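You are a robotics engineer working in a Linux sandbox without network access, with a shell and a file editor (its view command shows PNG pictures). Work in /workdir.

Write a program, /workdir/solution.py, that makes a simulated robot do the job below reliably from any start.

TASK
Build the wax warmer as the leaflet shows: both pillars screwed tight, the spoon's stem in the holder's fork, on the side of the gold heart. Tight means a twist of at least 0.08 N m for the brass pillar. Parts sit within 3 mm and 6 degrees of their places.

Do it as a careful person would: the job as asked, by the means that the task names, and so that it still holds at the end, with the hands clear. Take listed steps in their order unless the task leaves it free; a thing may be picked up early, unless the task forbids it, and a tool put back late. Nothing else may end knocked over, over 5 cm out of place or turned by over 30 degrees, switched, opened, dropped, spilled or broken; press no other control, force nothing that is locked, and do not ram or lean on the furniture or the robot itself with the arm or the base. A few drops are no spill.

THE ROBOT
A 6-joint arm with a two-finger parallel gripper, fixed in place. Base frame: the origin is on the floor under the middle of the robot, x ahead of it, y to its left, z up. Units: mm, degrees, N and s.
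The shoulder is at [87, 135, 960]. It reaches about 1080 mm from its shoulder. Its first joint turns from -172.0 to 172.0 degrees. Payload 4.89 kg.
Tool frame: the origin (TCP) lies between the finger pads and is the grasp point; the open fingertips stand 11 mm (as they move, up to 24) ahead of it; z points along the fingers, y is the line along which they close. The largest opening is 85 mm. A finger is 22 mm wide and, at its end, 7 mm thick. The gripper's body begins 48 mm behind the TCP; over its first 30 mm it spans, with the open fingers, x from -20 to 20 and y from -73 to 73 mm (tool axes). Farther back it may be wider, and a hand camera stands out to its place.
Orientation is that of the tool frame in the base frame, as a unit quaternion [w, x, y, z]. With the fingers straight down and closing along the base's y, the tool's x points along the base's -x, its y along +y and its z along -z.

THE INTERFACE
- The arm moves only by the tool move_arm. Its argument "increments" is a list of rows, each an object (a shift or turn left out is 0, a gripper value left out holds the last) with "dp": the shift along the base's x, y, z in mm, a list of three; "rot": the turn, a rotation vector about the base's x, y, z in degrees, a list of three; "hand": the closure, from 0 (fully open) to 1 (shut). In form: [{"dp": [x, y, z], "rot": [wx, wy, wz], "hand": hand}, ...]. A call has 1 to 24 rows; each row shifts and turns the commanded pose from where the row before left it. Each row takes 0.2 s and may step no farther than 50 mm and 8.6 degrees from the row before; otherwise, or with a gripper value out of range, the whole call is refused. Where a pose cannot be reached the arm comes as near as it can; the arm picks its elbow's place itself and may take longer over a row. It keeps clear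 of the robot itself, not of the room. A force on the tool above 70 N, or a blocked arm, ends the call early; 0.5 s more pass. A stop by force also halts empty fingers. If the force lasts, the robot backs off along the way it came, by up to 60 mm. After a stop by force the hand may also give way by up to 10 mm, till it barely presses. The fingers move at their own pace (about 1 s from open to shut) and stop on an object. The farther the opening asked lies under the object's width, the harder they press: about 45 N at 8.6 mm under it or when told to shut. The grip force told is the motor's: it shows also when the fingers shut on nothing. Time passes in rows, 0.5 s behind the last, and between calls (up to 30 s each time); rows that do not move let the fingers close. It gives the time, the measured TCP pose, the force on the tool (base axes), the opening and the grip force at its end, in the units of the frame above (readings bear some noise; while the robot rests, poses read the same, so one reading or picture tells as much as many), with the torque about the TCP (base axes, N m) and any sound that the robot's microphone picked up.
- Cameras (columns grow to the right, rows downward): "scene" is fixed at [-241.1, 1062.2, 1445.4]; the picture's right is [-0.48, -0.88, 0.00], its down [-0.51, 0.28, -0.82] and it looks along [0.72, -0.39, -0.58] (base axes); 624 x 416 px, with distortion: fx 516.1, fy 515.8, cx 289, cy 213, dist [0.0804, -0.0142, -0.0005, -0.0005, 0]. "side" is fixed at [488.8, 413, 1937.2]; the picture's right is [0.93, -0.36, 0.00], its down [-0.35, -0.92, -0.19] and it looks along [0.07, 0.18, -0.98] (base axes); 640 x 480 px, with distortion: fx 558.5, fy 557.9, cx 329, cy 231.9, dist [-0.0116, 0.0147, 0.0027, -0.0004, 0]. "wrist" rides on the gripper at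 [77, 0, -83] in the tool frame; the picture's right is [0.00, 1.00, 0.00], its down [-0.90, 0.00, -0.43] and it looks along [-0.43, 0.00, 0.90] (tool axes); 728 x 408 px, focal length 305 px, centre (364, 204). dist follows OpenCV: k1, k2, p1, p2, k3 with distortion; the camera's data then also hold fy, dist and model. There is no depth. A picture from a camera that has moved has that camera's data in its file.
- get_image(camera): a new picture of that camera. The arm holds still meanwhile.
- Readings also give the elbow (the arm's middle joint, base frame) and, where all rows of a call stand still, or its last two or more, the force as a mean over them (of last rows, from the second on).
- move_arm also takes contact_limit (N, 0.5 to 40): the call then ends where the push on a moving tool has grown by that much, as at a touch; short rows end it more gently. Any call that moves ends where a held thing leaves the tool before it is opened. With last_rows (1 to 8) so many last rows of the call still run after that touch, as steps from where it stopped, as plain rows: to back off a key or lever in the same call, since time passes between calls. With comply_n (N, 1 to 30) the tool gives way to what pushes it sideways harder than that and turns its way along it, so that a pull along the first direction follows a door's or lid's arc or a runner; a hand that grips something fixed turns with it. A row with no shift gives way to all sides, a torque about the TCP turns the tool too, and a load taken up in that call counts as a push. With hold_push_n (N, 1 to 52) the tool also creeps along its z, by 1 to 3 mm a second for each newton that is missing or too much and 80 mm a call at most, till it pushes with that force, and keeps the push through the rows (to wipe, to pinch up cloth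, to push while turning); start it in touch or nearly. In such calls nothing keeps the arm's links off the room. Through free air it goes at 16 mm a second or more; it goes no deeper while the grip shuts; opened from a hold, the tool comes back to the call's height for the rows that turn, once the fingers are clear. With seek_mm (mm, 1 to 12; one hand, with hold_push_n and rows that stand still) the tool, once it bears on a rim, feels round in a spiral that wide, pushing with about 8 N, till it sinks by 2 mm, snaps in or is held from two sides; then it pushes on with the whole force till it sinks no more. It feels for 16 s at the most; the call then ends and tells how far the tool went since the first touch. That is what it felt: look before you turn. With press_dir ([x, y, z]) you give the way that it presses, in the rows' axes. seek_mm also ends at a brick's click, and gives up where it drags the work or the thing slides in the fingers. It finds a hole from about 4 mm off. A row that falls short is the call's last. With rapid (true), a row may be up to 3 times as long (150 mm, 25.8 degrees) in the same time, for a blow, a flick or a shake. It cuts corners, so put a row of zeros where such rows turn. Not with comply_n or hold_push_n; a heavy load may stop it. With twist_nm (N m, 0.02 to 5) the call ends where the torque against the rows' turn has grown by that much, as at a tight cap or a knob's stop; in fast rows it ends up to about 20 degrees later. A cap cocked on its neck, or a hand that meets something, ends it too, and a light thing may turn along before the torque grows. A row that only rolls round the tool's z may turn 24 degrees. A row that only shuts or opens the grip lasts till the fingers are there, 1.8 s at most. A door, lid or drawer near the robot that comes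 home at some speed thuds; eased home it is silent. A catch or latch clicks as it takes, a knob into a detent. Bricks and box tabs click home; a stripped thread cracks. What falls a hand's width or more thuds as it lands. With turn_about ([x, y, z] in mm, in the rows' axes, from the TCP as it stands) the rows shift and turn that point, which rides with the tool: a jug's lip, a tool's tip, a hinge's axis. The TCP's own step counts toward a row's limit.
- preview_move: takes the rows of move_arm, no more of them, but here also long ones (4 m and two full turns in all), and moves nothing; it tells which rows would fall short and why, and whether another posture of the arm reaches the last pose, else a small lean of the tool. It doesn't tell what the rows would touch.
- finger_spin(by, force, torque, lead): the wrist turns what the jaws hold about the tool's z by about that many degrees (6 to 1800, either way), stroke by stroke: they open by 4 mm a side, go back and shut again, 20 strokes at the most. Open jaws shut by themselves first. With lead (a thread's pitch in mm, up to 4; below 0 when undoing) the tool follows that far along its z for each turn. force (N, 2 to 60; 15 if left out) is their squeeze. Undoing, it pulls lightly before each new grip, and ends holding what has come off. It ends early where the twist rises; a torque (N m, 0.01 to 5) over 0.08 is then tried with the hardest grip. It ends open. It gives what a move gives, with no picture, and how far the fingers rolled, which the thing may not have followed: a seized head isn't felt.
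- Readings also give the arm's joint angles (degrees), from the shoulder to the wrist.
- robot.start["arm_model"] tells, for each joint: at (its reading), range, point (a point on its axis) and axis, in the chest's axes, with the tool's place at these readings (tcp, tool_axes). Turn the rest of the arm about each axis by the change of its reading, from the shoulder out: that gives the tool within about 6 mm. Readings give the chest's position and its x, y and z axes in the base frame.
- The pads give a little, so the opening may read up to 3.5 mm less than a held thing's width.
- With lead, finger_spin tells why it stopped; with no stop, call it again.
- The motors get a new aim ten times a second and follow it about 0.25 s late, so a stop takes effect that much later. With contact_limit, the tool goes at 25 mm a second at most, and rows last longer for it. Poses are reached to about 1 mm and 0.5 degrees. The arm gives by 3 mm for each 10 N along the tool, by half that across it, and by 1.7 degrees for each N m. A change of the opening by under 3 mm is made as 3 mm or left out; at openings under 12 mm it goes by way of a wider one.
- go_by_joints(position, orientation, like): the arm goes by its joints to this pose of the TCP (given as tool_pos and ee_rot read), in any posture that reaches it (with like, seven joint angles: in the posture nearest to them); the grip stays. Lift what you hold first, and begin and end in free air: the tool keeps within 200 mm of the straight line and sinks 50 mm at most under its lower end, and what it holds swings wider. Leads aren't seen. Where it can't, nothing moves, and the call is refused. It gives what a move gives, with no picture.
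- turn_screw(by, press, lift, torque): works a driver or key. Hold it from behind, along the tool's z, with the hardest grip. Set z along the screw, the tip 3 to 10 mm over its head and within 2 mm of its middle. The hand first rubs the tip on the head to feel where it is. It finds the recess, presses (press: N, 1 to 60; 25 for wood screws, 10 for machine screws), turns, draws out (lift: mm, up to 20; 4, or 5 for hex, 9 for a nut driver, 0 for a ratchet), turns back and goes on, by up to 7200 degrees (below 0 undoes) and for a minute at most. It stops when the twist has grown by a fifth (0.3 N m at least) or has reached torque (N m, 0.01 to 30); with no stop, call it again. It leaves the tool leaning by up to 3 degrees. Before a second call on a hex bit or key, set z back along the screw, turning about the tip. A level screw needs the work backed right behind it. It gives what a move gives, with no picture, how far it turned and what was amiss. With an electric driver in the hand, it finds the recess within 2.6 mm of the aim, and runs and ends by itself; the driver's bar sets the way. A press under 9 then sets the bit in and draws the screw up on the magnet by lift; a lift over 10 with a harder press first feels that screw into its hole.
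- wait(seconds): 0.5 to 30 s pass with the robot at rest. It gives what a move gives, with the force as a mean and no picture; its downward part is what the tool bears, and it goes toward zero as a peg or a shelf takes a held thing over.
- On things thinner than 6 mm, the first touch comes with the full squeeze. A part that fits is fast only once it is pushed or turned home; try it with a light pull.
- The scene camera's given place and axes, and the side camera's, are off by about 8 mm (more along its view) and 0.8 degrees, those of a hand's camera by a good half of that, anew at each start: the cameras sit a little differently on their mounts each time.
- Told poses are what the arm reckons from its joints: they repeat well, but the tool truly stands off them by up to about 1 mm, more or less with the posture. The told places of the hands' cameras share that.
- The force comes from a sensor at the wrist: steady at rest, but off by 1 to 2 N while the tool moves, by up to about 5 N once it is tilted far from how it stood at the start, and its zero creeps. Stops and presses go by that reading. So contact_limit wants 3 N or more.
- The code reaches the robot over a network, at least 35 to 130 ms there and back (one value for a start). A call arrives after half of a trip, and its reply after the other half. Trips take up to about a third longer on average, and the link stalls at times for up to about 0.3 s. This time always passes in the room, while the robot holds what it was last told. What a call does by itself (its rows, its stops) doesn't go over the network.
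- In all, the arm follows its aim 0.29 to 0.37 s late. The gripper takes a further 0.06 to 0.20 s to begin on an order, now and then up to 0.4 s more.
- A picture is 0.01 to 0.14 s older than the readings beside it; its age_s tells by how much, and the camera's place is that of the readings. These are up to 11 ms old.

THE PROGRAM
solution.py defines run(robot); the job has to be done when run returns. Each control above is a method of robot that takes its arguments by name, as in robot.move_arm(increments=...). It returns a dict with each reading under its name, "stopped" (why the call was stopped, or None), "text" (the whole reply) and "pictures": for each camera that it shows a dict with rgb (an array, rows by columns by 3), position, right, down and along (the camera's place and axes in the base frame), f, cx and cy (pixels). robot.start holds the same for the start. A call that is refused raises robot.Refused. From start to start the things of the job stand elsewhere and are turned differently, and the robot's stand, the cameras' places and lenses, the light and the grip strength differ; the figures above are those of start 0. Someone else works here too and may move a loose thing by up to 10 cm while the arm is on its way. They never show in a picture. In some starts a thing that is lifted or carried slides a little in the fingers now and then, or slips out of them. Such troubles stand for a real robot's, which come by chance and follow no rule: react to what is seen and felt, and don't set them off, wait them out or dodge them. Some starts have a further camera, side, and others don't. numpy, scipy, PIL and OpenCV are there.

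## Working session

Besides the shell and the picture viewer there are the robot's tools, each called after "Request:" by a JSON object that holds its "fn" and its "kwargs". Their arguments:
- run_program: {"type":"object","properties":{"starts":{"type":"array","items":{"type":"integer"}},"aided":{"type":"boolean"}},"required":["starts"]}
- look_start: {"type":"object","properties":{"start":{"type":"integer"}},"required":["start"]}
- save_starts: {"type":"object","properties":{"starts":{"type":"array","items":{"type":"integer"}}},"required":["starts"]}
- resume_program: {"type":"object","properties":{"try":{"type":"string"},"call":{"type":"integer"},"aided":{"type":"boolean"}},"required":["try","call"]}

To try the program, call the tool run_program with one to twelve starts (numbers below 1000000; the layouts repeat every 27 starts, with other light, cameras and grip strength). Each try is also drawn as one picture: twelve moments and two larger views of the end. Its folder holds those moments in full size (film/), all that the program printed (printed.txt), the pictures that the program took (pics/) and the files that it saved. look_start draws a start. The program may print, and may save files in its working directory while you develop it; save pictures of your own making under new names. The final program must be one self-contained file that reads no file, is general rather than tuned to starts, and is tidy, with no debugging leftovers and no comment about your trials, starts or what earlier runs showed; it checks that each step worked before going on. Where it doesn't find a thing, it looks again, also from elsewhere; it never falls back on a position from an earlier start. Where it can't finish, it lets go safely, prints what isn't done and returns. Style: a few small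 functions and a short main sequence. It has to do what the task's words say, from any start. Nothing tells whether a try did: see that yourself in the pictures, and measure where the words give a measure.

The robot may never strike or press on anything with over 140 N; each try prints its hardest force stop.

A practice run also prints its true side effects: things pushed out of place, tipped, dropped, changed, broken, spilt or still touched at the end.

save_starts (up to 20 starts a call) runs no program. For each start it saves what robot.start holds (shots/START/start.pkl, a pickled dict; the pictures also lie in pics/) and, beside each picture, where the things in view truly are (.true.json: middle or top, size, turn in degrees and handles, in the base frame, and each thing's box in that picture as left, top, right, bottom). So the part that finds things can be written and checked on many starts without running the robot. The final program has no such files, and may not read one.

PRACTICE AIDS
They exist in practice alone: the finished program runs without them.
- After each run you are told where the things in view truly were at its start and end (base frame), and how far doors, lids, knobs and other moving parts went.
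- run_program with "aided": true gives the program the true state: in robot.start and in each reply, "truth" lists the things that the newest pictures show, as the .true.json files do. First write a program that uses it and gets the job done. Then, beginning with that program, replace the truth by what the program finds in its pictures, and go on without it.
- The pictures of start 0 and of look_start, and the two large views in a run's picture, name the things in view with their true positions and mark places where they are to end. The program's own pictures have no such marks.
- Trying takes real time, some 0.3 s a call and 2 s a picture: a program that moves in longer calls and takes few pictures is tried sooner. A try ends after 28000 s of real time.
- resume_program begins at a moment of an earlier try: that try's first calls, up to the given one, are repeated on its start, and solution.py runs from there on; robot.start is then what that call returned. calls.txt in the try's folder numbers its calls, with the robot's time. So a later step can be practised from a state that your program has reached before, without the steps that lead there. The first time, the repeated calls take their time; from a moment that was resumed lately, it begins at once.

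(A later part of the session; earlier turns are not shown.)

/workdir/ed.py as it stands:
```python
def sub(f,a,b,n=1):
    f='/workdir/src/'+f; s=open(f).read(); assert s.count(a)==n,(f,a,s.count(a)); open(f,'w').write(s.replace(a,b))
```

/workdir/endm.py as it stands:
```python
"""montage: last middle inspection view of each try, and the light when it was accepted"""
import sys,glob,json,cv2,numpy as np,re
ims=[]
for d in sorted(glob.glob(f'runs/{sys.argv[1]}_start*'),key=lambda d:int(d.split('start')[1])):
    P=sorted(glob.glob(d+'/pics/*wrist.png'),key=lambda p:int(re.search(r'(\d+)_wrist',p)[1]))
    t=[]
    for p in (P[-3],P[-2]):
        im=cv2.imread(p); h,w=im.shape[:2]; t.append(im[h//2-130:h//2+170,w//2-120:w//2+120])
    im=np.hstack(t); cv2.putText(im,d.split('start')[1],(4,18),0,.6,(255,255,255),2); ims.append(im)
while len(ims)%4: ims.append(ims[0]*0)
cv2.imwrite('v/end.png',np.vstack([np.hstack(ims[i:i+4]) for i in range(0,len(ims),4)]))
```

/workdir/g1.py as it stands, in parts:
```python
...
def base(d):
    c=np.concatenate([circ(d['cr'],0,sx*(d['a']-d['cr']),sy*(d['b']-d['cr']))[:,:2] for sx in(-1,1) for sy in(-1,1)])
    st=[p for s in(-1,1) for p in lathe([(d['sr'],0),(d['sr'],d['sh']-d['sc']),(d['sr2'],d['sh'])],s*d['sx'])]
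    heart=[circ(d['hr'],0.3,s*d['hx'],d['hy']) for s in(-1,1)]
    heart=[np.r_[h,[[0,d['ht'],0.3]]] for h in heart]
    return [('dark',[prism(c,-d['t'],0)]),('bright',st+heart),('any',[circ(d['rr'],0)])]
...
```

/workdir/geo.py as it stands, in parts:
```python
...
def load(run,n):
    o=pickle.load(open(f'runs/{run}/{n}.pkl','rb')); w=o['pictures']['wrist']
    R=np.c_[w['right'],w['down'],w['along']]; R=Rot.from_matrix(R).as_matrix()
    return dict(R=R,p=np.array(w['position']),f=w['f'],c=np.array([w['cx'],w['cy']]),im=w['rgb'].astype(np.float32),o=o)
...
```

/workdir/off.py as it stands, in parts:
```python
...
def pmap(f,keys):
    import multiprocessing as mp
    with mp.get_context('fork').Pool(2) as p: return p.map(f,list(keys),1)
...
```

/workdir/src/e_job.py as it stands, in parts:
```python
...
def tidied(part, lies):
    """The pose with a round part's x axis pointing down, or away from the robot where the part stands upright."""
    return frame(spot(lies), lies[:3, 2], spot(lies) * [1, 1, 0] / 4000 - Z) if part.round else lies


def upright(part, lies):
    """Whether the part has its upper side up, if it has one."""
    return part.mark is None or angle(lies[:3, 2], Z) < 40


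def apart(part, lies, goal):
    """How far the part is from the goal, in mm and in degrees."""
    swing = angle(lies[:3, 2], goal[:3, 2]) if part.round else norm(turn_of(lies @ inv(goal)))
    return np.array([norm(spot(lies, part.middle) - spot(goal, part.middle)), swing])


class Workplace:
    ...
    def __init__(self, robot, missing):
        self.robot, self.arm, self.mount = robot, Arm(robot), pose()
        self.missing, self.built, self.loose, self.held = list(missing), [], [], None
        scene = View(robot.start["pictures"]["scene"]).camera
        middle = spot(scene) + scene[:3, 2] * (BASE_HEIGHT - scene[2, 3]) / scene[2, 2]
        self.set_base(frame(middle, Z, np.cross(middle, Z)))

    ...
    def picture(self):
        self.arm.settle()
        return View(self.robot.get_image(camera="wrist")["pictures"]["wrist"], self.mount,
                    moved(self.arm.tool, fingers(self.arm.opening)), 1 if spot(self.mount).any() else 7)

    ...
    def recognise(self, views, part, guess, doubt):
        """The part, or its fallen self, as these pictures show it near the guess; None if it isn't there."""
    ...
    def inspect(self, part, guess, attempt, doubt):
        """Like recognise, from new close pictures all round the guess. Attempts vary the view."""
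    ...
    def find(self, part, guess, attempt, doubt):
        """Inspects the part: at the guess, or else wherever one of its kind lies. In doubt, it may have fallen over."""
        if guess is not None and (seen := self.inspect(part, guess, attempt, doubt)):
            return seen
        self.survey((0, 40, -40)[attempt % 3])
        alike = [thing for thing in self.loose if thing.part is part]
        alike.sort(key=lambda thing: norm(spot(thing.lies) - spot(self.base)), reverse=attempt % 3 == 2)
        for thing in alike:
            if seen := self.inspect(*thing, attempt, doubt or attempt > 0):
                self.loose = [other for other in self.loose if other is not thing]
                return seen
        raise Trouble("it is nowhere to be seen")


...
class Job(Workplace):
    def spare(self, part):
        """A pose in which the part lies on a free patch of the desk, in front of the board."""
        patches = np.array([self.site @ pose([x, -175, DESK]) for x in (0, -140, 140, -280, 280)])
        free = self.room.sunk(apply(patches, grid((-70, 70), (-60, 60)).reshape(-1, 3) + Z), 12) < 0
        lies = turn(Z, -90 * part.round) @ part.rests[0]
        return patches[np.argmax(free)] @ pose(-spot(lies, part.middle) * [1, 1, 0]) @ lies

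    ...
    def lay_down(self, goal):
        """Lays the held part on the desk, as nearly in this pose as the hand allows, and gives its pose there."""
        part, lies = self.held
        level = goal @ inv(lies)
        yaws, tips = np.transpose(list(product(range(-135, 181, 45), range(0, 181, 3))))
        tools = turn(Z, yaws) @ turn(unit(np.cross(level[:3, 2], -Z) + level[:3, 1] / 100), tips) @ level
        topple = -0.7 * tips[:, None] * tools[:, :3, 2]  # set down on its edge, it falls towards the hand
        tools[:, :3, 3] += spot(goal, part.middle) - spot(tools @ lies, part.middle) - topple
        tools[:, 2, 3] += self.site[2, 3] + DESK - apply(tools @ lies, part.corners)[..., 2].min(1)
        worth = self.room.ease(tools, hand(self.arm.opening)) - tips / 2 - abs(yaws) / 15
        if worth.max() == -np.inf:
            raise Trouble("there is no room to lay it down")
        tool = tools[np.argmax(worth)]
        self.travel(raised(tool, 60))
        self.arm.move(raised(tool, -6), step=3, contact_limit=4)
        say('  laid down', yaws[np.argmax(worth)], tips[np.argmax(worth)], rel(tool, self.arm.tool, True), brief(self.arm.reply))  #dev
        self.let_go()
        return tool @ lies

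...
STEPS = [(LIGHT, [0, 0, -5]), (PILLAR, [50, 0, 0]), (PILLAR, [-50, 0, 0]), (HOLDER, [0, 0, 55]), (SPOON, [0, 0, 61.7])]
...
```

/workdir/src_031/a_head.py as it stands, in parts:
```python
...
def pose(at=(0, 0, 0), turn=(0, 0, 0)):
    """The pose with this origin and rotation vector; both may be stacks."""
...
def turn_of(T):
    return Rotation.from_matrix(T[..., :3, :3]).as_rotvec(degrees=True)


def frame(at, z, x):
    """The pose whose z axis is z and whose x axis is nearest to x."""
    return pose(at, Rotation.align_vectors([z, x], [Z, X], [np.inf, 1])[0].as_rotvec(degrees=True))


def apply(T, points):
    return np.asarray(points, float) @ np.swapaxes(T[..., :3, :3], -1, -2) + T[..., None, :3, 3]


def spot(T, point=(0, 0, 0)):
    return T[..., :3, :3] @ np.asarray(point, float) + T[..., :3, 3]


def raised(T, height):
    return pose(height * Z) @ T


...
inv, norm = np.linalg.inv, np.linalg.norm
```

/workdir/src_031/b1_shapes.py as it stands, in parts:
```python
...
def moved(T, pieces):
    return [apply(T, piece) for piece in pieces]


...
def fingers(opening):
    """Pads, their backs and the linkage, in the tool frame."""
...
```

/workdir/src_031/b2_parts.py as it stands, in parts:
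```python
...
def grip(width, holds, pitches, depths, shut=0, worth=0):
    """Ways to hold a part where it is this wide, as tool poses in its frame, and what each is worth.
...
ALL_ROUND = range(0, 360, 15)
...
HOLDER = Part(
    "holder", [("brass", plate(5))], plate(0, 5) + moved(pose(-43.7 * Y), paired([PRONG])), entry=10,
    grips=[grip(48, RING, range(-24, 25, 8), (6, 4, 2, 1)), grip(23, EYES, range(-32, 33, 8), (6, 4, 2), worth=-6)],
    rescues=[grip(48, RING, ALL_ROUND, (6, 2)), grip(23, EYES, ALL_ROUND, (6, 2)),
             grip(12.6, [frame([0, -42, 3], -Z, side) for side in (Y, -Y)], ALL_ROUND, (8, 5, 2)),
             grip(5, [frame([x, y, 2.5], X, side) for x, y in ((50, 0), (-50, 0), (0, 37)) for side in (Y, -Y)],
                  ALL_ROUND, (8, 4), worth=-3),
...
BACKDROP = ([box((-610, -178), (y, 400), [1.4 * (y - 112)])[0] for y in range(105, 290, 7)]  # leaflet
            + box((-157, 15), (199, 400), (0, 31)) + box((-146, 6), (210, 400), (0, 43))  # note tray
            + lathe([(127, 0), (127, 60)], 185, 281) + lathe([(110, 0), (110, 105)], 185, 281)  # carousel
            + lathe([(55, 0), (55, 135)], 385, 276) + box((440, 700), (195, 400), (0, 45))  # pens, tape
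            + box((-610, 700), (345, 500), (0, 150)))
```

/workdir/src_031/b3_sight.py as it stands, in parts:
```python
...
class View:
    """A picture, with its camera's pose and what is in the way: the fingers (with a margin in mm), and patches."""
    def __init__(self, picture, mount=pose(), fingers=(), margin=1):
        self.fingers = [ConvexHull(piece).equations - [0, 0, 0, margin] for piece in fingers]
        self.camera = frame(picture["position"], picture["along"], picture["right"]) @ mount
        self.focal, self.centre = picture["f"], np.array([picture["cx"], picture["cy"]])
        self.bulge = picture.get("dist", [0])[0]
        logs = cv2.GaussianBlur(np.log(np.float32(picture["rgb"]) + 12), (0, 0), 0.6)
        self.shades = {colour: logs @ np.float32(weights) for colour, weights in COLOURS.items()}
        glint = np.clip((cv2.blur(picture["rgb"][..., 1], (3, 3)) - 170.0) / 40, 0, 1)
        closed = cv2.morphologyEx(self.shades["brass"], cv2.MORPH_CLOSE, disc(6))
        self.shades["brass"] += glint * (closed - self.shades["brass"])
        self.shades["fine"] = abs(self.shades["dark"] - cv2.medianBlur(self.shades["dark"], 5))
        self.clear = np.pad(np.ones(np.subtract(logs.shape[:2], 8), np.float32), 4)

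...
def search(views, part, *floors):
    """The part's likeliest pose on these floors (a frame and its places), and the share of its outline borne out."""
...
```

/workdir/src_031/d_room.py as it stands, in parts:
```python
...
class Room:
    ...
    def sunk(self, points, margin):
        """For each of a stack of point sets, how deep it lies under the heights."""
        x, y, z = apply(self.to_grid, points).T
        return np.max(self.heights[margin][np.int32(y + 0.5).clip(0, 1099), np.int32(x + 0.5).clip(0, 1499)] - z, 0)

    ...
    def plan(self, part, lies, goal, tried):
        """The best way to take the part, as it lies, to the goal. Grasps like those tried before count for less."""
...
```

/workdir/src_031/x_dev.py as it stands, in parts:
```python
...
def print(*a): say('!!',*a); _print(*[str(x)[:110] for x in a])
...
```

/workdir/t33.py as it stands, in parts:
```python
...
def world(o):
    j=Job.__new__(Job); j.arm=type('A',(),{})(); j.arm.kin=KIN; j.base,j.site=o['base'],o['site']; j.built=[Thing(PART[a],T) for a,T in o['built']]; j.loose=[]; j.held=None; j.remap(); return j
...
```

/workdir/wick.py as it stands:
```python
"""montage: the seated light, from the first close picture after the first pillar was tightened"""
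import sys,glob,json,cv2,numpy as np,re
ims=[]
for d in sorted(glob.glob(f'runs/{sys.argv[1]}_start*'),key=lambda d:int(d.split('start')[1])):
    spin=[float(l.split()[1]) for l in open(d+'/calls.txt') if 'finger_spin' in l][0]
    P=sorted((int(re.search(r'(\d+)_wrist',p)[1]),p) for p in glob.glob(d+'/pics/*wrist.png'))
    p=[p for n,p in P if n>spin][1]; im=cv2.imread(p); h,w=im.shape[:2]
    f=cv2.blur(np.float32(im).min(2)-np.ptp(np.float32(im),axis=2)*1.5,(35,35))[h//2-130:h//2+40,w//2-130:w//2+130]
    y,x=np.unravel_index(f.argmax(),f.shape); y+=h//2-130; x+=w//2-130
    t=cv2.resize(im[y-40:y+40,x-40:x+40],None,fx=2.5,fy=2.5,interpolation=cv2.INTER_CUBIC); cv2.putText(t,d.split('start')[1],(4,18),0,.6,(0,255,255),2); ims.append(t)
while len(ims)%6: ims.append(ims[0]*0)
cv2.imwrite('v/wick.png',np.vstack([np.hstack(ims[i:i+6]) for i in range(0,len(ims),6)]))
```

```bash
cd /workdir && cat > t43.py <<'EOF'
from t33 import *
import json
d='runs/032_start101'
G=[int(l.split()[0]) for l in open(d+'/calls.txt') if 'get_image' in l]
P=sorted(glob.glob(d+'/pics/*wrist.png'),key=lambda p:int(re.search(r'(\d+)_wrist',p)[1]))[1:]
ref=PV('033_start101',69); o=ref.o; j=world(o); rel_cam=inv(o['tool'])@ref.camera
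def view(n):
    p=P[G.index(n)]; c=json.load(open(p[:-3]+'json')); c=c.get('camera',c) if isinstance(c.get('camera'),dict) else c
    pic=dict(o['pictures']['wrist'],**{k:c[k] for k in ('position','right','along')},rgb=cv2.imread(p)[...,::-1].copy())
    tool=View(pic,o['mount']).camera@inv(rel_cam); v=View(pic,o['mount'],moved(tool,fingers(85)),1); v.rgb=pic['rgb']; return v
def one(n):
    views=[view(n+4*k) for k in range(3)]
    th=j.recognise(views,HOLDER,j.base@pose([0,0,55]),True)
    if not th: return n,None
    T=th.lies; L=inv(j.site)@T
    return n,th.part is HOLDER,spot(L).round(1),turn_of(L).round(1),'lowest %.1f'%apply(L,HOLDER.corners)[:,2].min(),'plans',j.room.plan(HOLDER,T,j.base@pose([0,0,55]),[]).worth,j.room.plan(HOLDER.fallen,T,raised(T,100),[]).worth
for r in pmap(one,(447,463,479,495)): print(*r)
EOF
python3 t43.py
```

```text
447 True [   4.9 -111.1  -20.6] [6.2 0.2 0.5] lowest -25.6 plans -inf -inf
463 True [   4.6 -111.5  -22.1] [ 6.8 -0.2  0.7] lowest -27.6 plans -inf -inf
479 True [   4.7 -111.2  -21.1] [7.5 0.8 0.2] lowest -27.3 plans -inf -inf
495 True [   5.2 -110.6  -20.2] [ 5.9 -1.1  1.2] lowest -25.1 plans -inf 26.833684160970222
```

```bash
cd /workdir && cat > t44.py <<'EOF'
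"""share of resting poses after a drop for which there is no grasp"""
from t33 import *
from scipy.optimize import minimize
import sys
OS=[PV(r,n).o for r,n in (('033_start101',69),('031_start16',100),('029_start7',78),('030_start1',60))]
def dense(part):
    pts=[np.linspace(p[:,None],p[None],4).reshape(-1,3) for p in part.pieces]
    return np.unique((np.concatenate(pts)/1.5).round()*1.5,axis=0) if 0 else np.concatenate([part.corners]+[np.linspace(p[:len(p)//2],p[len(p)//2:][:len(p)//2],5).reshape(-1,3) for p in part.pieces])
def one(a):
    name,seed=a; part=PART[name]; rng=np.random.default_rng(seed); o=dict(OS[seed%4]); 
    n={'tea light':0,'pillar':2,'holder':3,'spoon':4}[name]
    o['built']=[(p.name,o['base']@pose(at)) for p,at in STEPS[:n]]; j=world(o)
    side=1 if name in('holder','spoon') else -1
    x,y=side*rng.uniform(-60,330),rng.uniform(-140,140)
    rest=part.rests[0] if name!='tea light' or seed%3 else pose([0,0,19],90*Y)
    T0=j.site@pose([x,y,0],rng.uniform(0,360)*Z)@pose(-spot(rest,part.middle)*[1,1,0])@rest
    pts=dense(part); com=part.middle if name!='spoon' else np.array([0,-25,-3.]); c=spot(T0,com)
    def at(v):
        T=pose(c,[v[0],v[1],0])@pose(-c)@T0; return raised(T,float(j.room.sunk(apply(T,pts)[None],1)[0]))
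    r=minimize(lambda v:spot(at(v),com)[2],[0,0],method='Nelder-Mead',options=dict(initial_simplex=[[0,0],[3,0],[0,3]],maxfev=120,xatol=.2,fatol=.05))
    T=at(r.x); L=inv(j.site)@T
    if norm(r.x)>35 or spot(L,part.middle)[2]>30: return None
    goal=j.base@pose(STEPS[n][1]); ok=0
    for k in range(3):
        m=spot(T,part.middle); Tn=tidied(part,pose(m+rng.normal(0,.6,3),rng.normal(0,1,3))@pose(-m)@T)
        if upright(part,Tn) and (j.room.plan(part,Tn,goal,[]).grasp is not None or j.room.plan(part,Tn,j.spare(part),[]).grasp is not None) or j.room.plan(part.fallen,Tn,raised(Tn,100),[]).grasp is not None: return True,k
    return False,seed,spot(L,part.middle).round(),turn_of(L).round()
if __name__=='__main__':
  for name in sys.argv[2:]:
    t=time.time(); res=[r for r in pmap(one,[(name,s) for s in range(int(sys.argv[1]))]) if r]
    bad=[r for r in res if not r[0]]; print(name,len(res),'stuck',len(bad),'needed retries',sum(r[0] and r[1]>0 for r in res),'%.0fs'%(time.time()-t))
    for b in bad[:12]: print('   ',*b[1:])
EOF
timeout 560 python3 t44.py 160 holder spoon 'tea light' pillar
```

```text
holder 140 stuck 11 needed retries 3 39s
    5 [254.  86.   2.] [  13.  -40. -170.]
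    50 [247.  93.   0.] [  11.  -34. -159.]
    53 [-56.  61.   1.] [-11.  18. 118.]
    58 [ 61. 106.  -9.] [-7.  8. 87.]
    78 [103. 116. -13.] [  -1.  -12. -173.]
    82 [329.  99. -19.] [ 0.  0. 78.]
    94 [33. 81. -4.] [-10. -14. -99.]
    118 [303. 123. -13.] [  0.   9. 100.]
    134 [318.   1. -12.] [ -10.    2. -164.]
    143 [101. 134. -14.] [   0.   -9. -178.]
    157 [ 43. 101. -11.] [ -5.  14. 141.]
spoon 137 stuck 4 needed retries 4 49s
    7 [184. 111. -16.] [  2.  -2. -81.]
    55 [265. 104. -15.] [-0. -0. 79.]
    82 [329.  99. -18.] [-3. 12. 78.]
    118 [303. 123. -18.] [  3.   4. 100.]
tea light 150 stuck 1 needed retries 0 32s
    95 [-151.  116.  -17.] [ 0.  0. 81.]
pillar 147 stuck 0 needed retries 0 52s
```

```bash
cd /workdir && python3 - <<'EOF'
from ed import sub
sub('b2_parts.py','''             grip(12.6, [frame([0, -42, 3], -Z, side) for side in (Y, -Y)], ALL_ROUND, (8, 5, 2)),
''','''             grip(12.6, [frame([0, -42, z], -Z, side) for z in (3, 6) for side in (Y, -Y)], ALL_ROUND, (8, 5, 2)),
             grip(17.6, [frame([0, 36, 2.5], -Z, side) for side in (Y, -Y)], ALL_ROUND, (6, 2, 1), worth=-3),
''')
EOF
timeout 560 python3 t44.py 160 holder; python3 t43.py | cut -c1-140
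cat > t45.py <<'EOF'
import t44
from t44 import *
# why stuck: without the backdrop?
off.BACKDROP[:]=[]
print([ (s,one(('holder',s))[0]) for s in (5,50,53,58,78,82,94,118,134,143,157)], [(s,one(('spoon',s))[0]) for s in (7,55,82,118)], one(('tea light',95))[0])
EOF
python3 t45.py
```

```text
holder 140 stuck 7 needed retries 2 41s
    53 [-56.  61.   1.] [-11.  18. 118.]
    58 [ 61. 106.  -9.] [-7.  8. 87.]
    78 [103. 116. -13.] [  -1.  -12. -173.]
    82 [329.  99. -19.] [ 0.  0. 78.]
    94 [33. 81. -4.] [-10. -14. -99.]
    118 [303. 123. -13.] [  0.   9. 100.]
    143 [101. 134. -14.] [   0.   -9. -178.]
447 True [   4.9 -111.1  -20.6] [6.2 0.2 0.5] lowest -25.6 plans -inf 26.780436335400385
463 True [   4.6 -111.5  -22.1] [ 6.8 -0.2  0.7] lowest -27.6 plans -inf 26.755890053111173
479 True [   4.7 -111.2  -21.1] [7.5 0.8 0.2] lowest -27.3 plans -inf 26.718301881003242
495 True [   5.2 -110.6  -20.2] [ 5.9 -1.1  1.2] lowest -25.1 plans -inf 29.662264564662912
[(5, True), (50, True), (53, False), (58, False), (78, False), (82, False), (94, False), (118, False), (134, True), (143, False), (157, True)] [(7, False), (55, False), (82, False), (118, False)] True
```

```bash
cd /workdir && python3 - <<'EOF'
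from ed import sub
sub('e_job.py','''        if guess is not None and (seen := self.inspect(part, guess, attempt, doubt)):
            return seen
''','''        if guess is not None and (seen := self.inspect(part, guess, attempt, doubt)):
            aside = apart(part, seen.lies, guess)[0] > 70
            return aside and self.inspect(part, seen.lies, attempt, doubt) or seen
''')
sub('e_job.py','range(0, 181, 3))))','range(-30, 181, 3))))')
sub('e_job.py','- tips / 2 - abs(yaws) / 15','- abs(tips) / 2 - abs(yaws) / 15')
EOF
./build.sh final && awk 'length>120{print FILENAME": "FNR}' solution.py; diff final_032.py solution.py; cp solution.py final_034.py; cp -r src src_034
```

```text
1092 solution.py
232c232,233
<              grip(12.6, [frame([0, -42, 3], -Z, side) for side in (Y, -Y)], ALL_ROUND, (8, 5, 2)),
---
>              grip(12.6, [frame([0, -42, z], -Z, side) for z in (3, 6) for side in (Y, -Y)], ALL_ROUND, (8, 5, 2)),
>              grip(17.6, [frame([0, 36, 2.5], -Z, side) for side in (Y, -Y)], ALL_ROUND, (6, 2, 1), worth=-3),
871c872,873
<             return seen
---
>             aside = apart(part, seen.lies, guess)[0] > 70
>             return aside and self.inspect(part, seen.lies, attempt, doubt) or seen
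974c976
<         yaws, tips = np.transpose(list(product(range(-135, 181, 45), range(0, 181, 3))))
---
>         yaws, tips = np.transpose(list(product(range(-135, 181, 45), range(-30, 181, 3))))
979c981
<         worth = self.room.ease(tools, hand(self.arm.opening)) - tips / 2 - abs(yaws) / 15
---
>         worth = self.room.ease(tools, hand(self.arm.opening)) - abs(tips) / 2 - abs(yaws) / 15
```

Request:
{"fn": "run_program", "kwargs": {"starts": [112,113,114,115,116,117,118,119,120,121,122,123]}}

```text
start 112: the program ran to its end; ended at 850 s after 475 calls; force stops 0; side effects: none; picture: runs/034_start112/film.png
truly, at the start (base frame, mm): tea light middle [346.0, 694.0, 767.0], turned 131.0 degrees; brass spoon holder middle [691.0, 444.0, 773.0], turned -45.0 degrees; copper melting spoon middle [759.0, 366.0, 773.0], turned -45.0 degrees; brass pillar middle [570.0, 687.0, 766.0], turned 17.0 degrees; brass pillar middle [325.0, 608.0, 760.0], turned -136.0 degrees
truly, at the end (base frame, mm): tea light middle [563.0, 548.0, 778.0], turned 57.0 degrees; brass spoon holder middle [561.0, 546.0, 836.0], turned -44.0 degrees; copper melting spoon middle [531.0, 517.0, 833.0], turned -45.0 degrees; brass pillar middle [598.0, 513.0, 808.0], turned 138.0 degrees; brass pillar middle [527.0, 583.0, 808.0], turned 80.0 degrees; iron warmer base middle [562.0, 548.0, 772.0], turned -45.0 degrees; wax warmer board middle [562.0, 548.0, 762.0], turned -45.0 degrees; glitter jar middle [829.0, 553.0, 806.0], turned -45.0 degrees; ink dauber middle [806.0, 638.0, 809.0], turned -45.0 degrees; memo block middle [735.0, 764.0, 780.0], turned -45.0 degrees; memo block middle [680.0, 819.0, 785.0], turned -45.0 degrees; note tray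 middle [707.0, 792.0, 777.0], turned -45.0 degrees; paint bottle middle [868.0, 700.0, 828.0], turned -45.0 degrees; paint bottle middle [914.0, 530.0, 828.0], turned -45.0 degrees; tool carousel turntable middle [891.0, 615.0, 800.0], turned to -0.0 degrees (shut 0.0, open 360.0)
truly, parts that move: tool carousel turntable turns from 0 (shut) to 360 (open) degrees: -0 at the start, -0 to -0 on the way, -0 at the end; desk top left drawer slides from 0 (shut) to 330 (open) mm: 0 at the start, 0 to 0 on the way, 0 at the end
The tea light: it has moved.
The wax warmer is built.

start 113: the program ran to its end; ended at 735 s after 455 calls; force stops 0; side effects: none; picture: runs/034_start113/film.png
truly, at the start (base frame, mm): tea light middle [603.0, 652.0, 764.0], turned 16.0 degrees; brass spoon holder middle [742.0, 430.0, 773.0], turned 74.0 degrees; copper melting spoon middle [800.0, 278.0, 762.0], turned 107.0 degrees; brass pillar middle [563.0, 352.0, 760.0], turned 61.0 degrees; brass pillar middle [485.0, 594.0, 769.0], turned 179.0 degrees; iron warmer base middle [597.0, 513.0, 772.0], turned -45.0 degrees; wax warmer board middle [597.0, 513.0, 762.0], turned -45.0 degrees; desk middle drawer middle [546.0, 458.0, 641.0], slid to 0.0 (shut 0.0, open 330.0)
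truly, at the end (base frame, mm): tea light middle [598.0, 514.0, 778.0], turned 67.0 degrees; brass spoon holder middle [596.0, 511.0, 836.0], turned -45.0 degrees; copper melting spoon middle [567.0, 482.0, 833.0], turned -44.0 degrees; brass pillar middle [562.0, 549.0, 808.0], turned -115.0 degrees; brass pillar middle [633.0, 478.0, 808.0], turned 156.0 degrees; iron warmer base middle [597.0, 513.0, 772.0], turned -45.0 degrees; wax warmer board middle [597.0, 513.0, 762.0], turned -45.0 degrees; glitter jar middle [864.0, 518.0, 806.0], turned -45.0 degrees; ink dauber middle [841.0, 603.0, 809.0], turned -45.0 degrees; desk middle drawer middle [546.0, 458.0, 641.0], slid to 0.0 (shut 0.0, open 330.0); memo block middle [770.0, 729.0, 780.0], turned -45.0 degrees; memo block middle [715.0, 784.0, 785.0], turned -45.0 degrees; note tray middle [742.0, 757.0, 777.0], turned -45.0 degrees; paint bottle middle [903.0, 665.0, 828.0], turned -45.0 degrees; paint bottle middle [949.0, 495.0, 828.0], turned -45.0 degrees; tool carousel turntable middle [926.0, 580.0, 800.0], turned to -0.0 degrees (shut 0.0, open 360.0)
truly, parts that move: desk middle drawer slides from 0 (shut) to 330 (open) mm: 0 at the start, 0 to 0 on the way, 0 at the end; tool carousel turntable turns from 0 (shut) to 360 (open) degrees: -0 at the start, -0 to -0 on the way, -0 at the end; desk top right drawer slides from 0 (shut) to 330 (open) mm: 0 at the start, 0 to 0 on the way, 0 at the end
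The wax warmer is built.

start 114: the program ran to its end; ended at 839 s after 518 calls; force stops 0; side effects: none; picture: runs/034_start114/film.png
truly, at the start (base frame, mm): tea light middle [679.0, 470.0, 767.0], turned 84.0 degrees; brass spoon holder middle [762.0, 514.0, 773.0], turned -45.0 degrees; copper melting spoon middle [855.0, 418.0, 762.0], turned 117.0 degrees; brass pillar middle [517.0, 755.0, 769.0], turned 29.0 degrees; brass pillar middle [551.0, 600.0, 769.0], turned 36.0 degrees
truly, at the end (base frame, mm): tea light middle [634.0, 619.0, 778.0], turned 57.0 degrees; brass spoon holder middle [632.0, 617.0, 836.0], turned -45.0 degrees; copper melting spoon middle [602.0, 587.0, 833.0], turned -45.0 degrees; brass pillar middle [598.0, 654.0, 808.0], turned -151.0 degrees; brass pillar middle [668.0, 583.0, 808.0], turned -70.0 degrees; iron warmer base middle [633.0, 619.0, 772.0], turned -45.0 degrees; wax warmer board middle [633.0, 619.0, 762.0], turned -45.0 degrees; glitter jar middle [899.0, 624.0, 806.0], turned -45.0 degrees; ink dauber middle [877.0, 709.0, 809.0], turned -45.0 degrees; memo block middle [805.0, 835.0, 780.0], turned -45.0 degrees; memo block middle [751.0, 890.0, 785.0], turned -45.0 degrees; note tray middle [778.0, 863.0, 777.0], turned -45.0 degrees; paint bottle middle [939.0, 771.0, 828.0], turned -45.0 degrees; paint bottle middle [984.0, 601.0, 828.0], turned -45.0 degrees; tool carousel turntable middle [962.0, 686.0, 800.0], turned to -0.0 degrees (shut 0.0, open 360.0)
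truly, parts that move: tool carousel turntable turns from 0 (shut) to 360 (open) degrees: -0 at the start, -0 to -0 on the way, -0 at the end; desk top left drawer slides from 0 (shut) to 330 (open) mm: 0 at the start, 0 to 0 on the way, 0 at the end
The tea light: it has moved.
The wax warmer is built.

start 115: the program ran to its end; ended at 824 s after 510 calls; force stops 0; side effects: none; picture: runs/034_start115/film.png
truly, at the start (base frame, mm): tea light middle [480.0, 733.0, 767.0], turned -170.0 degrees; brass spoon holder middle [833.0, 444.0, 773.0], turned -45.0 degrees; copper melting spoon middle [893.0, 331.0, 764.0], turned 107.0 degrees; brass pillar middle [576.0, 744.0, 769.0], turned -57.0 degrees; brass pillar middle [496.0, 633.0, 768.0], turned -179.0 degrees
truly, at the end (base frame, mm): tea light middle [703.0, 548.0, 778.0], turned 119.0 degrees; brass spoon holder middle [702.0, 546.0, 836.0], turned -45.0 degrees; copper melting spoon middle [672.0, 517.0, 833.0], turned -45.0 degrees; brass pillar middle [668.0, 583.0, 808.0], turned -164.0 degrees; brass pillar middle [739.0, 513.0, 808.0], turned 155.0 degrees; iron warmer base middle [703.0, 548.0, 772.0], turned -45.0 degrees; wax warmer board middle [704.0, 548.0, 762.0], turned -45.0 degrees; glitter jar middle [970.0, 553.0, 806.0], turned -45.0 degrees; ink dauber middle [947.0, 638.0, 809.0], turned -45.0 degrees; memo block middle [876.0, 764.0, 780.0], turned -45.0 degrees; memo block middle [822.0, 819.0, 785.0], turned -45.0 degrees; note tray middle [849.0, 792.0, 777.0], turned -45.0 degrees; paint bottle middle [1010.0, 700.0, 828.0], turned -45.0 degrees; paint bottle middle [1055.0, 530.0, 828.0], turned -45.0 degrees; tool carousel turntable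 middle [1032.0, 615.0, 800.0], turned to -0.0 degrees (shut 0.0, open 360.0)
truly, parts that move: desk middle drawer slides from 0 (shut) to 330 (open) mm: 0 at the start, 0 to 0 on the way, 0 at the end; tool carousel turntable turns from 0 (shut) to 360 (open) degrees: -0 at the start, -0 to -0 on the way, -0 at the end; desk top left drawer slides from 0 (shut) to 330 (open) mm: 0 at the start, 0 to 0 on the way, 0 at the end; desk bottom left drawer slides from 0 (shut) to 330 (open) mm: 0 at the start, 0 to 0 on the way, 0 at the end; desk top right drawer slides from 0 (shut) to 330 (open) mm: 0 at the start, 0 to 0 on the way, 0 at the end
The wax warmer is built.

start 116: the program ran to its end; ended at 866 s after 537 calls; force stops 0; side effects: none; picture: runs/034_start116/film.png
truly, at the start (base frame, mm): tea light middle [425.0, 808.0, 767.0], turned 172.0 degrees; brass spoon holder middle [762.0, 515.0, 773.0], turned -45.0 degrees; copper melting spoon middle [840.0, 387.0, 762.0], turned 70.0 degrees; brass pillar middle [531.0, 666.0, 769.0], turned 75.0 degrees; brass pillar middle [529.0, 776.0, 769.0], turned 69.0 degrees
truly, at the end (base frame, mm): tea light middle [632.0, 619.0, 778.0], turned -13.0 degrees; brass spoon holder middle [631.0, 618.0, 836.0], turned -45.0 degrees; copper melting spoon middle [601.0, 587.0, 833.0], turned -45.0 degrees; brass pillar middle [668.0, 584.0, 808.0], turned 172.0 degrees; brass pillar middle [597.0, 655.0, 808.0], turned -157.0 degrees; iron warmer base middle [632.0, 619.0, 772.0], turned -45.0 degrees; wax warmer board middle [633.0, 619.0, 762.0], turned -45.0 degrees; glitter jar middle [899.0, 624.0, 806.0], turned -45.0 degrees; ink dauber middle [876.0, 709.0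, 809.0], turned -45.0 degrees; memo block middle [805.0, 835.0, 780.0], turned -45.0 degrees; memo block middle [751.0, 890.0, 785.0], turned -45.0 degrees; note tray middle [777.0, 863.0, 777.0], turned -45.0 degrees; paint bottle middle [939.0, 771.0, 828.0], turned -45.0 degrees; paint bottle middle [984.0, 601.0, 828.0], turned -45.0 degrees; tool carousel turntable middle [961.0, 686.0, 800.0], turned to -0.0 degrees (shut 0.0, open 360.0)
truly, parts that move: tool carousel turntable turns from 0 (shut) to 360 (open) degrees: -0 at the start, -0 to -0 on the way, -0 at the end
The tea light: it has moved.
The holder: it slipped or caught as it was lifted.
The wax warmer is built.

start 117: the program ran to its end; ended at 708 s after 423 calls; force stops 0; side effects: none; picture: runs/034_start117/film.png
truly, at the start (base frame, mm): tea light middle [355.0, 773.0, 765.0], turned 92.0 degrees; brass spoon holder middle [632.0, 384.0, 768.0], turned 24.0 degrees; copper melting spoon middle [801.0, 338.0, 757.0], turned 133.0 degrees; brass pillar middle [477.0, 511.0, 768.0], turned -151.0 degrees; brass pillar middle [419.0, 585.0, 769.0], turned -14.0 degrees
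truly, at the end (base frame, mm): tea light middle [563.0, 549.0, 778.0], turned -68.0 degrees; brass spoon holder middle [561.0, 547.0, 836.0], turned -45.0 degrees; copper melting spoon middle [531.0, 517.0, 833.0], turned -46.0 degrees; brass pillar middle [527.0, 584.0, 808.0], turned -165.0 degrees; brass pillar middle [597.0, 513.0, 808.0], turned -168.0 degrees; iron warmer base middle [562.0, 548.0, 772.0], turned -45.0 degrees; wax warmer board middle [562.0, 548.0, 762.0], turned -45.0 degrees; glitter jar middle [829.0, 553.0, 806.0], turned -45.0 degrees; ink dauber middle [806.0, 638.0, 809.0], turned -45.0 degrees; memo block middle [734.0, 765.0, 780.0], turned -45.0 degrees; memo block middle [680.0, 819.0, 785.0], turned -45.0 degrees; note tray middle [707.0, 792.0, 777.0], turned -45.0 degrees; paint bottle middle [868.0, 701.0, 828.0], turned -45.0 degrees; paint bottle middle [914.0, 531.0, 828.0], turned -45.0 degrees; tool carousel turntable middle [891.0, 616.0, 800.0], turned to -0.0 degrees (shut 0.0, open 360.0)
truly, parts that move: tool carousel turntable turns from 0 (shut) to 360 (open) degrees: -0 at the start, -0 to -0 on the way, -0 at the end
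The wax warmer is built.

start 118: the program ran to its end; ended at 861 s after 540 calls; force stops 0; side effects: none; picture: runs/034_start118/film.png
truly, at the start (base frame, mm): tea light middle [355.0, 822.0, 767.0], turned -137.0 degrees; brass spoon holder middle [691.0, 585.0, 773.0], turned -45.0 degrees; copper melting spoon middle [752.0, 455.0, 761.0], turned -81.0 degrees; brass pillar middle [370.0, 677.0, 760.0], turned 62.0 degrees; brass pillar middle [402.0, 953.0, 767.0], turned 88.0 degrees
truly, at the end (base frame, mm): tea light middle [562.0, 690.0, 778.0], turned 138.0 degrees; brass spoon holder middle [560.0, 689.0, 836.0], turned -45.0 degrees; copper melting spoon middle [531.0, 659.0, 833.0], turned -45.0 degrees; brass pillar middle [597.0, 655.0, 808.0], turned 167.0 degrees; brass pillar middle [527.0, 725.0, 808.0], turned -140.0 degrees; iron warmer base middle [562.0, 690.0, 772.0], turned -45.0 degrees; wax warmer board middle [562.0, 690.0, 762.0], turned -45.0 degrees; glitter jar middle [829.0, 694.0, 806.0], turned -45.0 degrees; ink dauber middle [806.0, 779.0, 809.0], turned -45.0 degrees; memo block middle [735.0, 906.0, 780.0], turned -45.0 degrees; memo block middle [680.0, 960.0, 785.0], turned -45.0 degrees; note tray middle [707.0, 933.0, 777.0], turned -45.0 degrees; paint bottle middle [868.0, 842.0, 828.0], turned -45.0 degrees; paint bottle middle [914.0, 672.0, 828.0], turned -45.0 degrees; tool carousel turntable middle [891.0, 757.0, 800.0], turned to -0.0 degrees (shut 0.0, open 360.0)
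truly, parts that move: tool carousel turntable turns from 0 (shut) to 360 (open) degrees: -0 at the start, -0 to -0 on the way, -0 at the end; desk top left drawer slides from 0 (shut) to 330 (open) mm: 0 at the start, 0 to 0 on the way, 0 at the end; desk bottom left drawer slides from 0 (shut) to 330 (open) mm: 0 at the start, 0 to 0 on the way, 0 at the end
The pillar: stopped in row 12: the held thing left the tool; the commanded pose is now the measured one.
The holder: stopped in row 6: the held thing left the tool; the commanded pose is now the measured one.
The wax warmer is built.

start 119: the program ran to its end; ended at 777 s after 451 calls; force stops 0; side effects: none; picture: runs/034_start119/film.png
truly, at the start (base frame, mm): tea light middle [483.0, 569.0, 767.0], turned 15.0 degrees; brass spoon holder middle [650.0, 475.0, 771.0], turned 100.0 degrees; copper melting spoon middle [752.0, 404.0, 767.0], turned -54.0 degrees; brass pillar middle [422.0, 734.0, 769.0], turned 47.0 degrees; brass pillar middle [310.0, 641.0, 760.0], turned -128.0 degrees
truly, at the end (base frame, mm): tea light middle [562.0, 619.0, 778.0], turned -114.0 degrees; brass spoon holder middle [560.0, 617.0, 836.0], turned -45.0 degrees; copper melting spoon middle [531.0, 587.0, 833.0], turned -45.0 degrees; brass pillar middle [598.0, 583.0, 808.0], turned 172.0 degrees; brass pillar middle [527.0, 654.0, 808.0], turned -61.0 degrees; iron warmer base middle [562.0, 619.0, 772.0], turned -45.0 degrees; wax warmer board middle [562.0, 619.0, 762.0], turned -45.0 degrees; glitter jar middle [829.0, 624.0, 806.0], turned -45.0 degrees; ink dauber middle [806.0, 709.0, 809.0], turned -45.0 degrees; memo block middle [735.0, 835.0, 780.0], turned -45.0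 degrees; memo block middle [680.0, 890.0, 785.0], turned -45.0 degrees; note tray middle [707.0, 863.0, 777.0], turned -45.0 degrees; paint bottle middle [868.0, 771.0, 828.0], turned -45.0 degrees; paint bottle middle [914.0, 601.0, 828.0], turned -45.0 degrees; tool carousel turntable middle [891.0, 686.0, 800.0], turned to -0.0 degrees (shut 0.0, open 360.0)
truly, parts that move: tool carousel turntable turns from 0 (shut) to 360 (open) degrees: -0 at the start, -0 to -0 on the way, -0 at the end; desk top left drawer slides from 0 (shut) to 330 (open) mm: 0 at the start, 0 to 0 on the way, 0 at the end
The wax warmer is built.

start 120: the program ran to its end; ended at 725 s after 421 calls; force stops 0; side effects: none; picture: runs/034_start120/film.png
truly, at the start (base frame, mm): tea light middle [280.0, 797.0, 767.0], turned 149.0 degrees; brass spoon holder middle [545.0, 435.0, 771.0], turned -163.0 degrees; copper melting spoon middle [674.0, 356.0, 762.0], turned 93.0 degrees; brass pillar middle [529.0, 727.0, 760.0], turned 27.0 degrees; brass pillar middle [341.0, 778.0, 769.0], turned 12.0 degrees; iron warmer base middle [456.0, 584.0, 772.0], turned -45.0 degrees; wax warmer board middle [456.0, 584.0, 762.0], turned -45.0 degrees; desk middle drawer middle [404.0, 528.0, 641.0], slid to 0.0 (shut 0.0, open 330.0)
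truly, at the end (base frame, mm): tea light middle [456.0, 583.0, 778.0], turned 57.0 degrees; brass spoon holder middle [454.0, 582.0, 836.0], turned -45.0 degrees; copper melting spoon middle [425.0, 552.0, 833.0], turned -45.0 degrees; brass pillar middle [491.0, 548.0, 808.0], turned 135.0 degrees; brass pillar middle [420.0, 619.0, 808.0], turned 174.0 degrees; iron warmer base middle [456.0, 583.0, 772.0], turned -45.0 degrees; wax warmer board middle [456.0, 584.0, 762.0], turned -45.0 degrees; glitter jar middle [722.0, 589.0, 806.0], turned -45.0 degrees; ink dauber middle [700.0, 674.0, 809.0], turned -45.0 degrees; desk middle drawer middle [404.0, 528.0, 641.0], slid to 0.0 (shut 0.0, open 330.0); memo block middle [628.0, 800.0, 780.0], turned -45.0 degrees; memo block middle [574.0, 854.0, 785.0], turned -45.0 degrees; note tray middle [601.0, 828.0, 777.0], turned -45.0 degrees; paint bottle middle [762.0, 736.0, 828.0], turned -45.0 degrees; paint bottle middle [807.0, 566.0, 828.0], turned -45.0 degrees; tool carousel turntable middle [785.0, 651.0, 800.0], turned to -0.0 degrees (shut 0.0, open 360.0)
truly, parts that move: desk middle drawer slides from 0 (shut) to 330 (open) mm: 0 at the start, 0 to 0 on the way, 0 at the end; tool carousel turntable turns from 0 (shut) to 360 (open) degrees: -0 at the start, -0 to -0 on the way, -0 at the end; desk top left drawer slides from 0 (shut) to 330 (open) mm: 0 at the start, 0 to 0 on the way, 0 at the end; desk top right drawer slides from 0 (shut) to 330 (open) mm: 0 at the start, 0 to 0 on the way, 0 at the end
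The wax warmer is built.

start 121: the program ran to its end; ended at 831 s after 466 calls; force stops 0; side effects: none; picture: runs/034_start121/film.png
truly, at the start (base frame, mm): tea light middle [559.0, 569.0, 767.0], turned -129.0 degrees; brass spoon holder middle [710.0, 521.0, 773.0], turned -91.0 degrees; copper melting spoon middle [853.0, 448.0, 760.0], turned 176.0 degrees; brass pillar middle [423.0, 859.0, 769.0], turned 130.0 degrees; brass pillar middle [476.0, 584.0, 760.0], turned 67.0 degrees
truly, at the end (base frame, mm): tea light middle [598.0, 654.0, 778.0], turned 145.0 degrees; brass spoon holder middle [596.0, 653.0, 836.0], turned -45.0 degrees; copper melting spoon middle [566.0, 623.0, 833.0], turned -45.0 degrees; brass pillar middle [562.0, 690.0, 808.0], turned -154.0 degrees; brass pillar middle [633.0, 619.0, 808.0], turned -46.0 degrees; iron warmer base middle [598.0, 654.0, 772.0], turned -45.0 degrees; wax warmer board middle [598.0, 654.0, 762.0], turned -45.0 degrees; glitter jar middle [864.0, 659.0, 806.0], turned -45.0 degrees; ink dauber middle [841.0, 744.0, 809.0], turned -45.0 degrees; memo block middle [770.0, 870.0, 780.0], turned -45.0 degrees; memo block middle [716.0, 925.0, 785.0], turned -45.0 degrees; note tray middle [742.0, 898.0, 777.0], turned -45.0 degrees; paint bottle middle [904.0, 806.0, 828.0], turned -45.0 degrees; paint bottle middle [949.0, 636.0, 828.0], turned -45.0 degrees; tool carousel turntable middle [926.0, 721.0, 800.0], turned to -0.0 degrees (shut 0.0, open 360.0)
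truly, parts that move: tool carousel turntable turns from 0 (shut) to 360 (open) degrees: -0 at the start, -0 to -0 on the way, -0 at the end; desk top left drawer slides from 0 (shut) to 330 (open) mm: 0 at the start, 0 to 0 on the way, 0 at the end; desk top right drawer slides from 0 (shut) to 330 (open) mm: 0 at the start, 0 to 0 on the way, 0 at the end
The wax warmer is built.

start 122: the program ran to its end; ended at 841 s after 539 calls; force stops 0; side effects: none; picture: runs/034_start122/film.png
truly, at the start (base frame, mm): tea light middle [488.0, 767.0, 767.0], turned 140.0 degrees; brass spoon holder middle [691.0, 585.0, 773.0], turned -45.0 degrees; copper melting spoon middle [764.0, 454.0, 761.0], turned -88.0 degrees; brass pillar middle [378.0, 788.0, 769.0], turned -115.0 degrees; brass pillar middle [518.0, 810.0, 769.0], turned -15.0 degrees
truly, at the end (base frame, mm): tea light middle [562.0, 689.0, 778.0], turned 23.0 degrees; brass spoon holder middle [560.0, 688.0, 836.0], turned -45.0 degrees; copper melting spoon middle [531.0, 659.0, 833.0], turned -45.0 degrees; brass pillar middle [527.0, 725.0, 808.0], turned -135.0 degrees; brass pillar middle [597.0, 654.0, 808.0], turned 162.0 degrees; iron warmer base middle [562.0, 690.0, 772.0], turned -45.0 degrees; wax warmer board middle [562.0, 689.0, 762.0], turned -45.0 degrees; glitter jar middle [829.0, 694.0, 806.0], turned -45.0 degrees; ink dauber middle [806.0, 779.0, 809.0], turned -45.0 degrees; memo block middle [735.0, 906.0, 780.0], turned -45.0 degrees; memo block middle [680.0, 960.0, 785.0], turned -45.0 degrees; note tray middle [707.0, 933.0, 777.0], turned -45.0 degrees; paint bottle middle [868.0, 842.0, 828.0], turned -45.0 degrees; paint bottle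 middle [914.0, 672.0, 828.0], turned -45.0 degrees; tool carousel turntable middle [891.0, 757.0, 800.0], turned to -0.0 degrees (shut 0.0, open 360.0)
truly, parts that move: tool carousel turntable turns from 0 (shut) to 360 (open) degrees: -0 at the start, -0 to -0 on the way, -0 at the end; desk top left drawer slides from 0 (shut) to 330 (open) mm: 0 at the start, 0 to 0 on the way, 0 at the end; desk top right drawer slides from 0 (shut) to 330 (open) mm: 0 at the start, 0 to 0 on the way, 0 at the end; desk bottom right drawer slides from 0 (shut) to 330 (open) mm: 0 at the start, 0 to 0 on the way, 0 at the end
The spoon: it has moved.
The wax warmer is built.

start 123: the program ran to its end; ended at 853 s after 525 calls; force stops 0; side effects: none; picture: runs/034_start123/film.png
truly, at the start (base frame, mm): tea light middle [289.0, 829.0, 767.0], turned -45.0 degrees; brass spoon holder middle [656.0, 550.0, 773.0], turned -45.0 degrees; copper melting spoon middle [784.0, 456.0, 760.0], turned -83.0 degrees; brass pillar middle [515.0, 525.0, 766.0], turned 176.0 degrees; brass pillar middle [370.0, 879.0, 769.0], turned 88.0 degrees
truly, at the end (base frame, mm): tea light middle [526.0, 655.0, 778.0], turned -146.0 degrees; brass spoon holder middle [525.0, 653.0, 836.0], turned -45.0 degrees; copper melting spoon middle [496.0, 623.0, 833.0], turned -44.0 degrees; brass pillar middle [562.0, 619.0, 808.0], turned -19.0 degrees; brass pillar middle [491.0, 689.0, 808.0], turned -38.0 degrees; iron warmer base middle [527.0, 654.0, 772.0], turned -45.0 degrees; wax warmer board middle [527.0, 654.0, 762.0], turned -45.0 degrees; glitter jar middle [793.0, 659.0, 806.0], turned -45.0 degrees; ink dauber middle [771.0, 744.0,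 809.0], turned -45.0 degrees; memo block middle [699.0, 870.0, 780.0], turned -45.0 degrees; memo block middle [645.0, 925.0, 785.0], turned -45.0 degrees; note tray middle [672.0, 898.0, 777.0], turned -45.0 degrees; paint bottle middle [833.0, 806.0, 828.0], turned -45.0 degrees; paint bottle middle [878.0, 636.0, 828.0], turned -45.0 degrees; tool carousel turntable middle [856.0, 721.0, 800.0], turned to -0.0 degrees (shut 0.0, open 360.0)
truly, parts that move: desk middle drawer slides from 0 (shut) to 330 (open) mm: 0 at the start, 0 to 0 on the way, 0 at the end; tool carousel turntable turns from 0 (shut) to 360 (open) degrees: -0 at the start, -0 to -0 on the way, -0 at the end; desk top left drawer slides from 0 (shut) to 330 (open) mm: 0 at the start, 0 to 0 on the way, 0 at the end; desk bottom left drawer slides from 0 (shut) to 330 (open) mm: 0 at the start, 0 to 0 on the way, 0 at the end
The holder: the fingers did not close on it as they should.
The wax warmer is built.
```

```bash
cd /workdir; python3 endm.py 034 && python3 wick.py 034 && python3 -c "
import cv2,numpy as np
a=cv2.resize(cv2.imread('v/end.png'),None,fx=.75,fy=.75,interpolation=cv2.INTER_AREA); b=cv2.imread('v/wick.png'); b=np.hstack([b[:200],b[200:]]); b=cv2.resize(b,(a.shape[1],120),interpolation=cv2.INTER_AREA); cv2.imwrite('v/c.png',np.vstack([a,b]))"
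```

```text
(no output)
```

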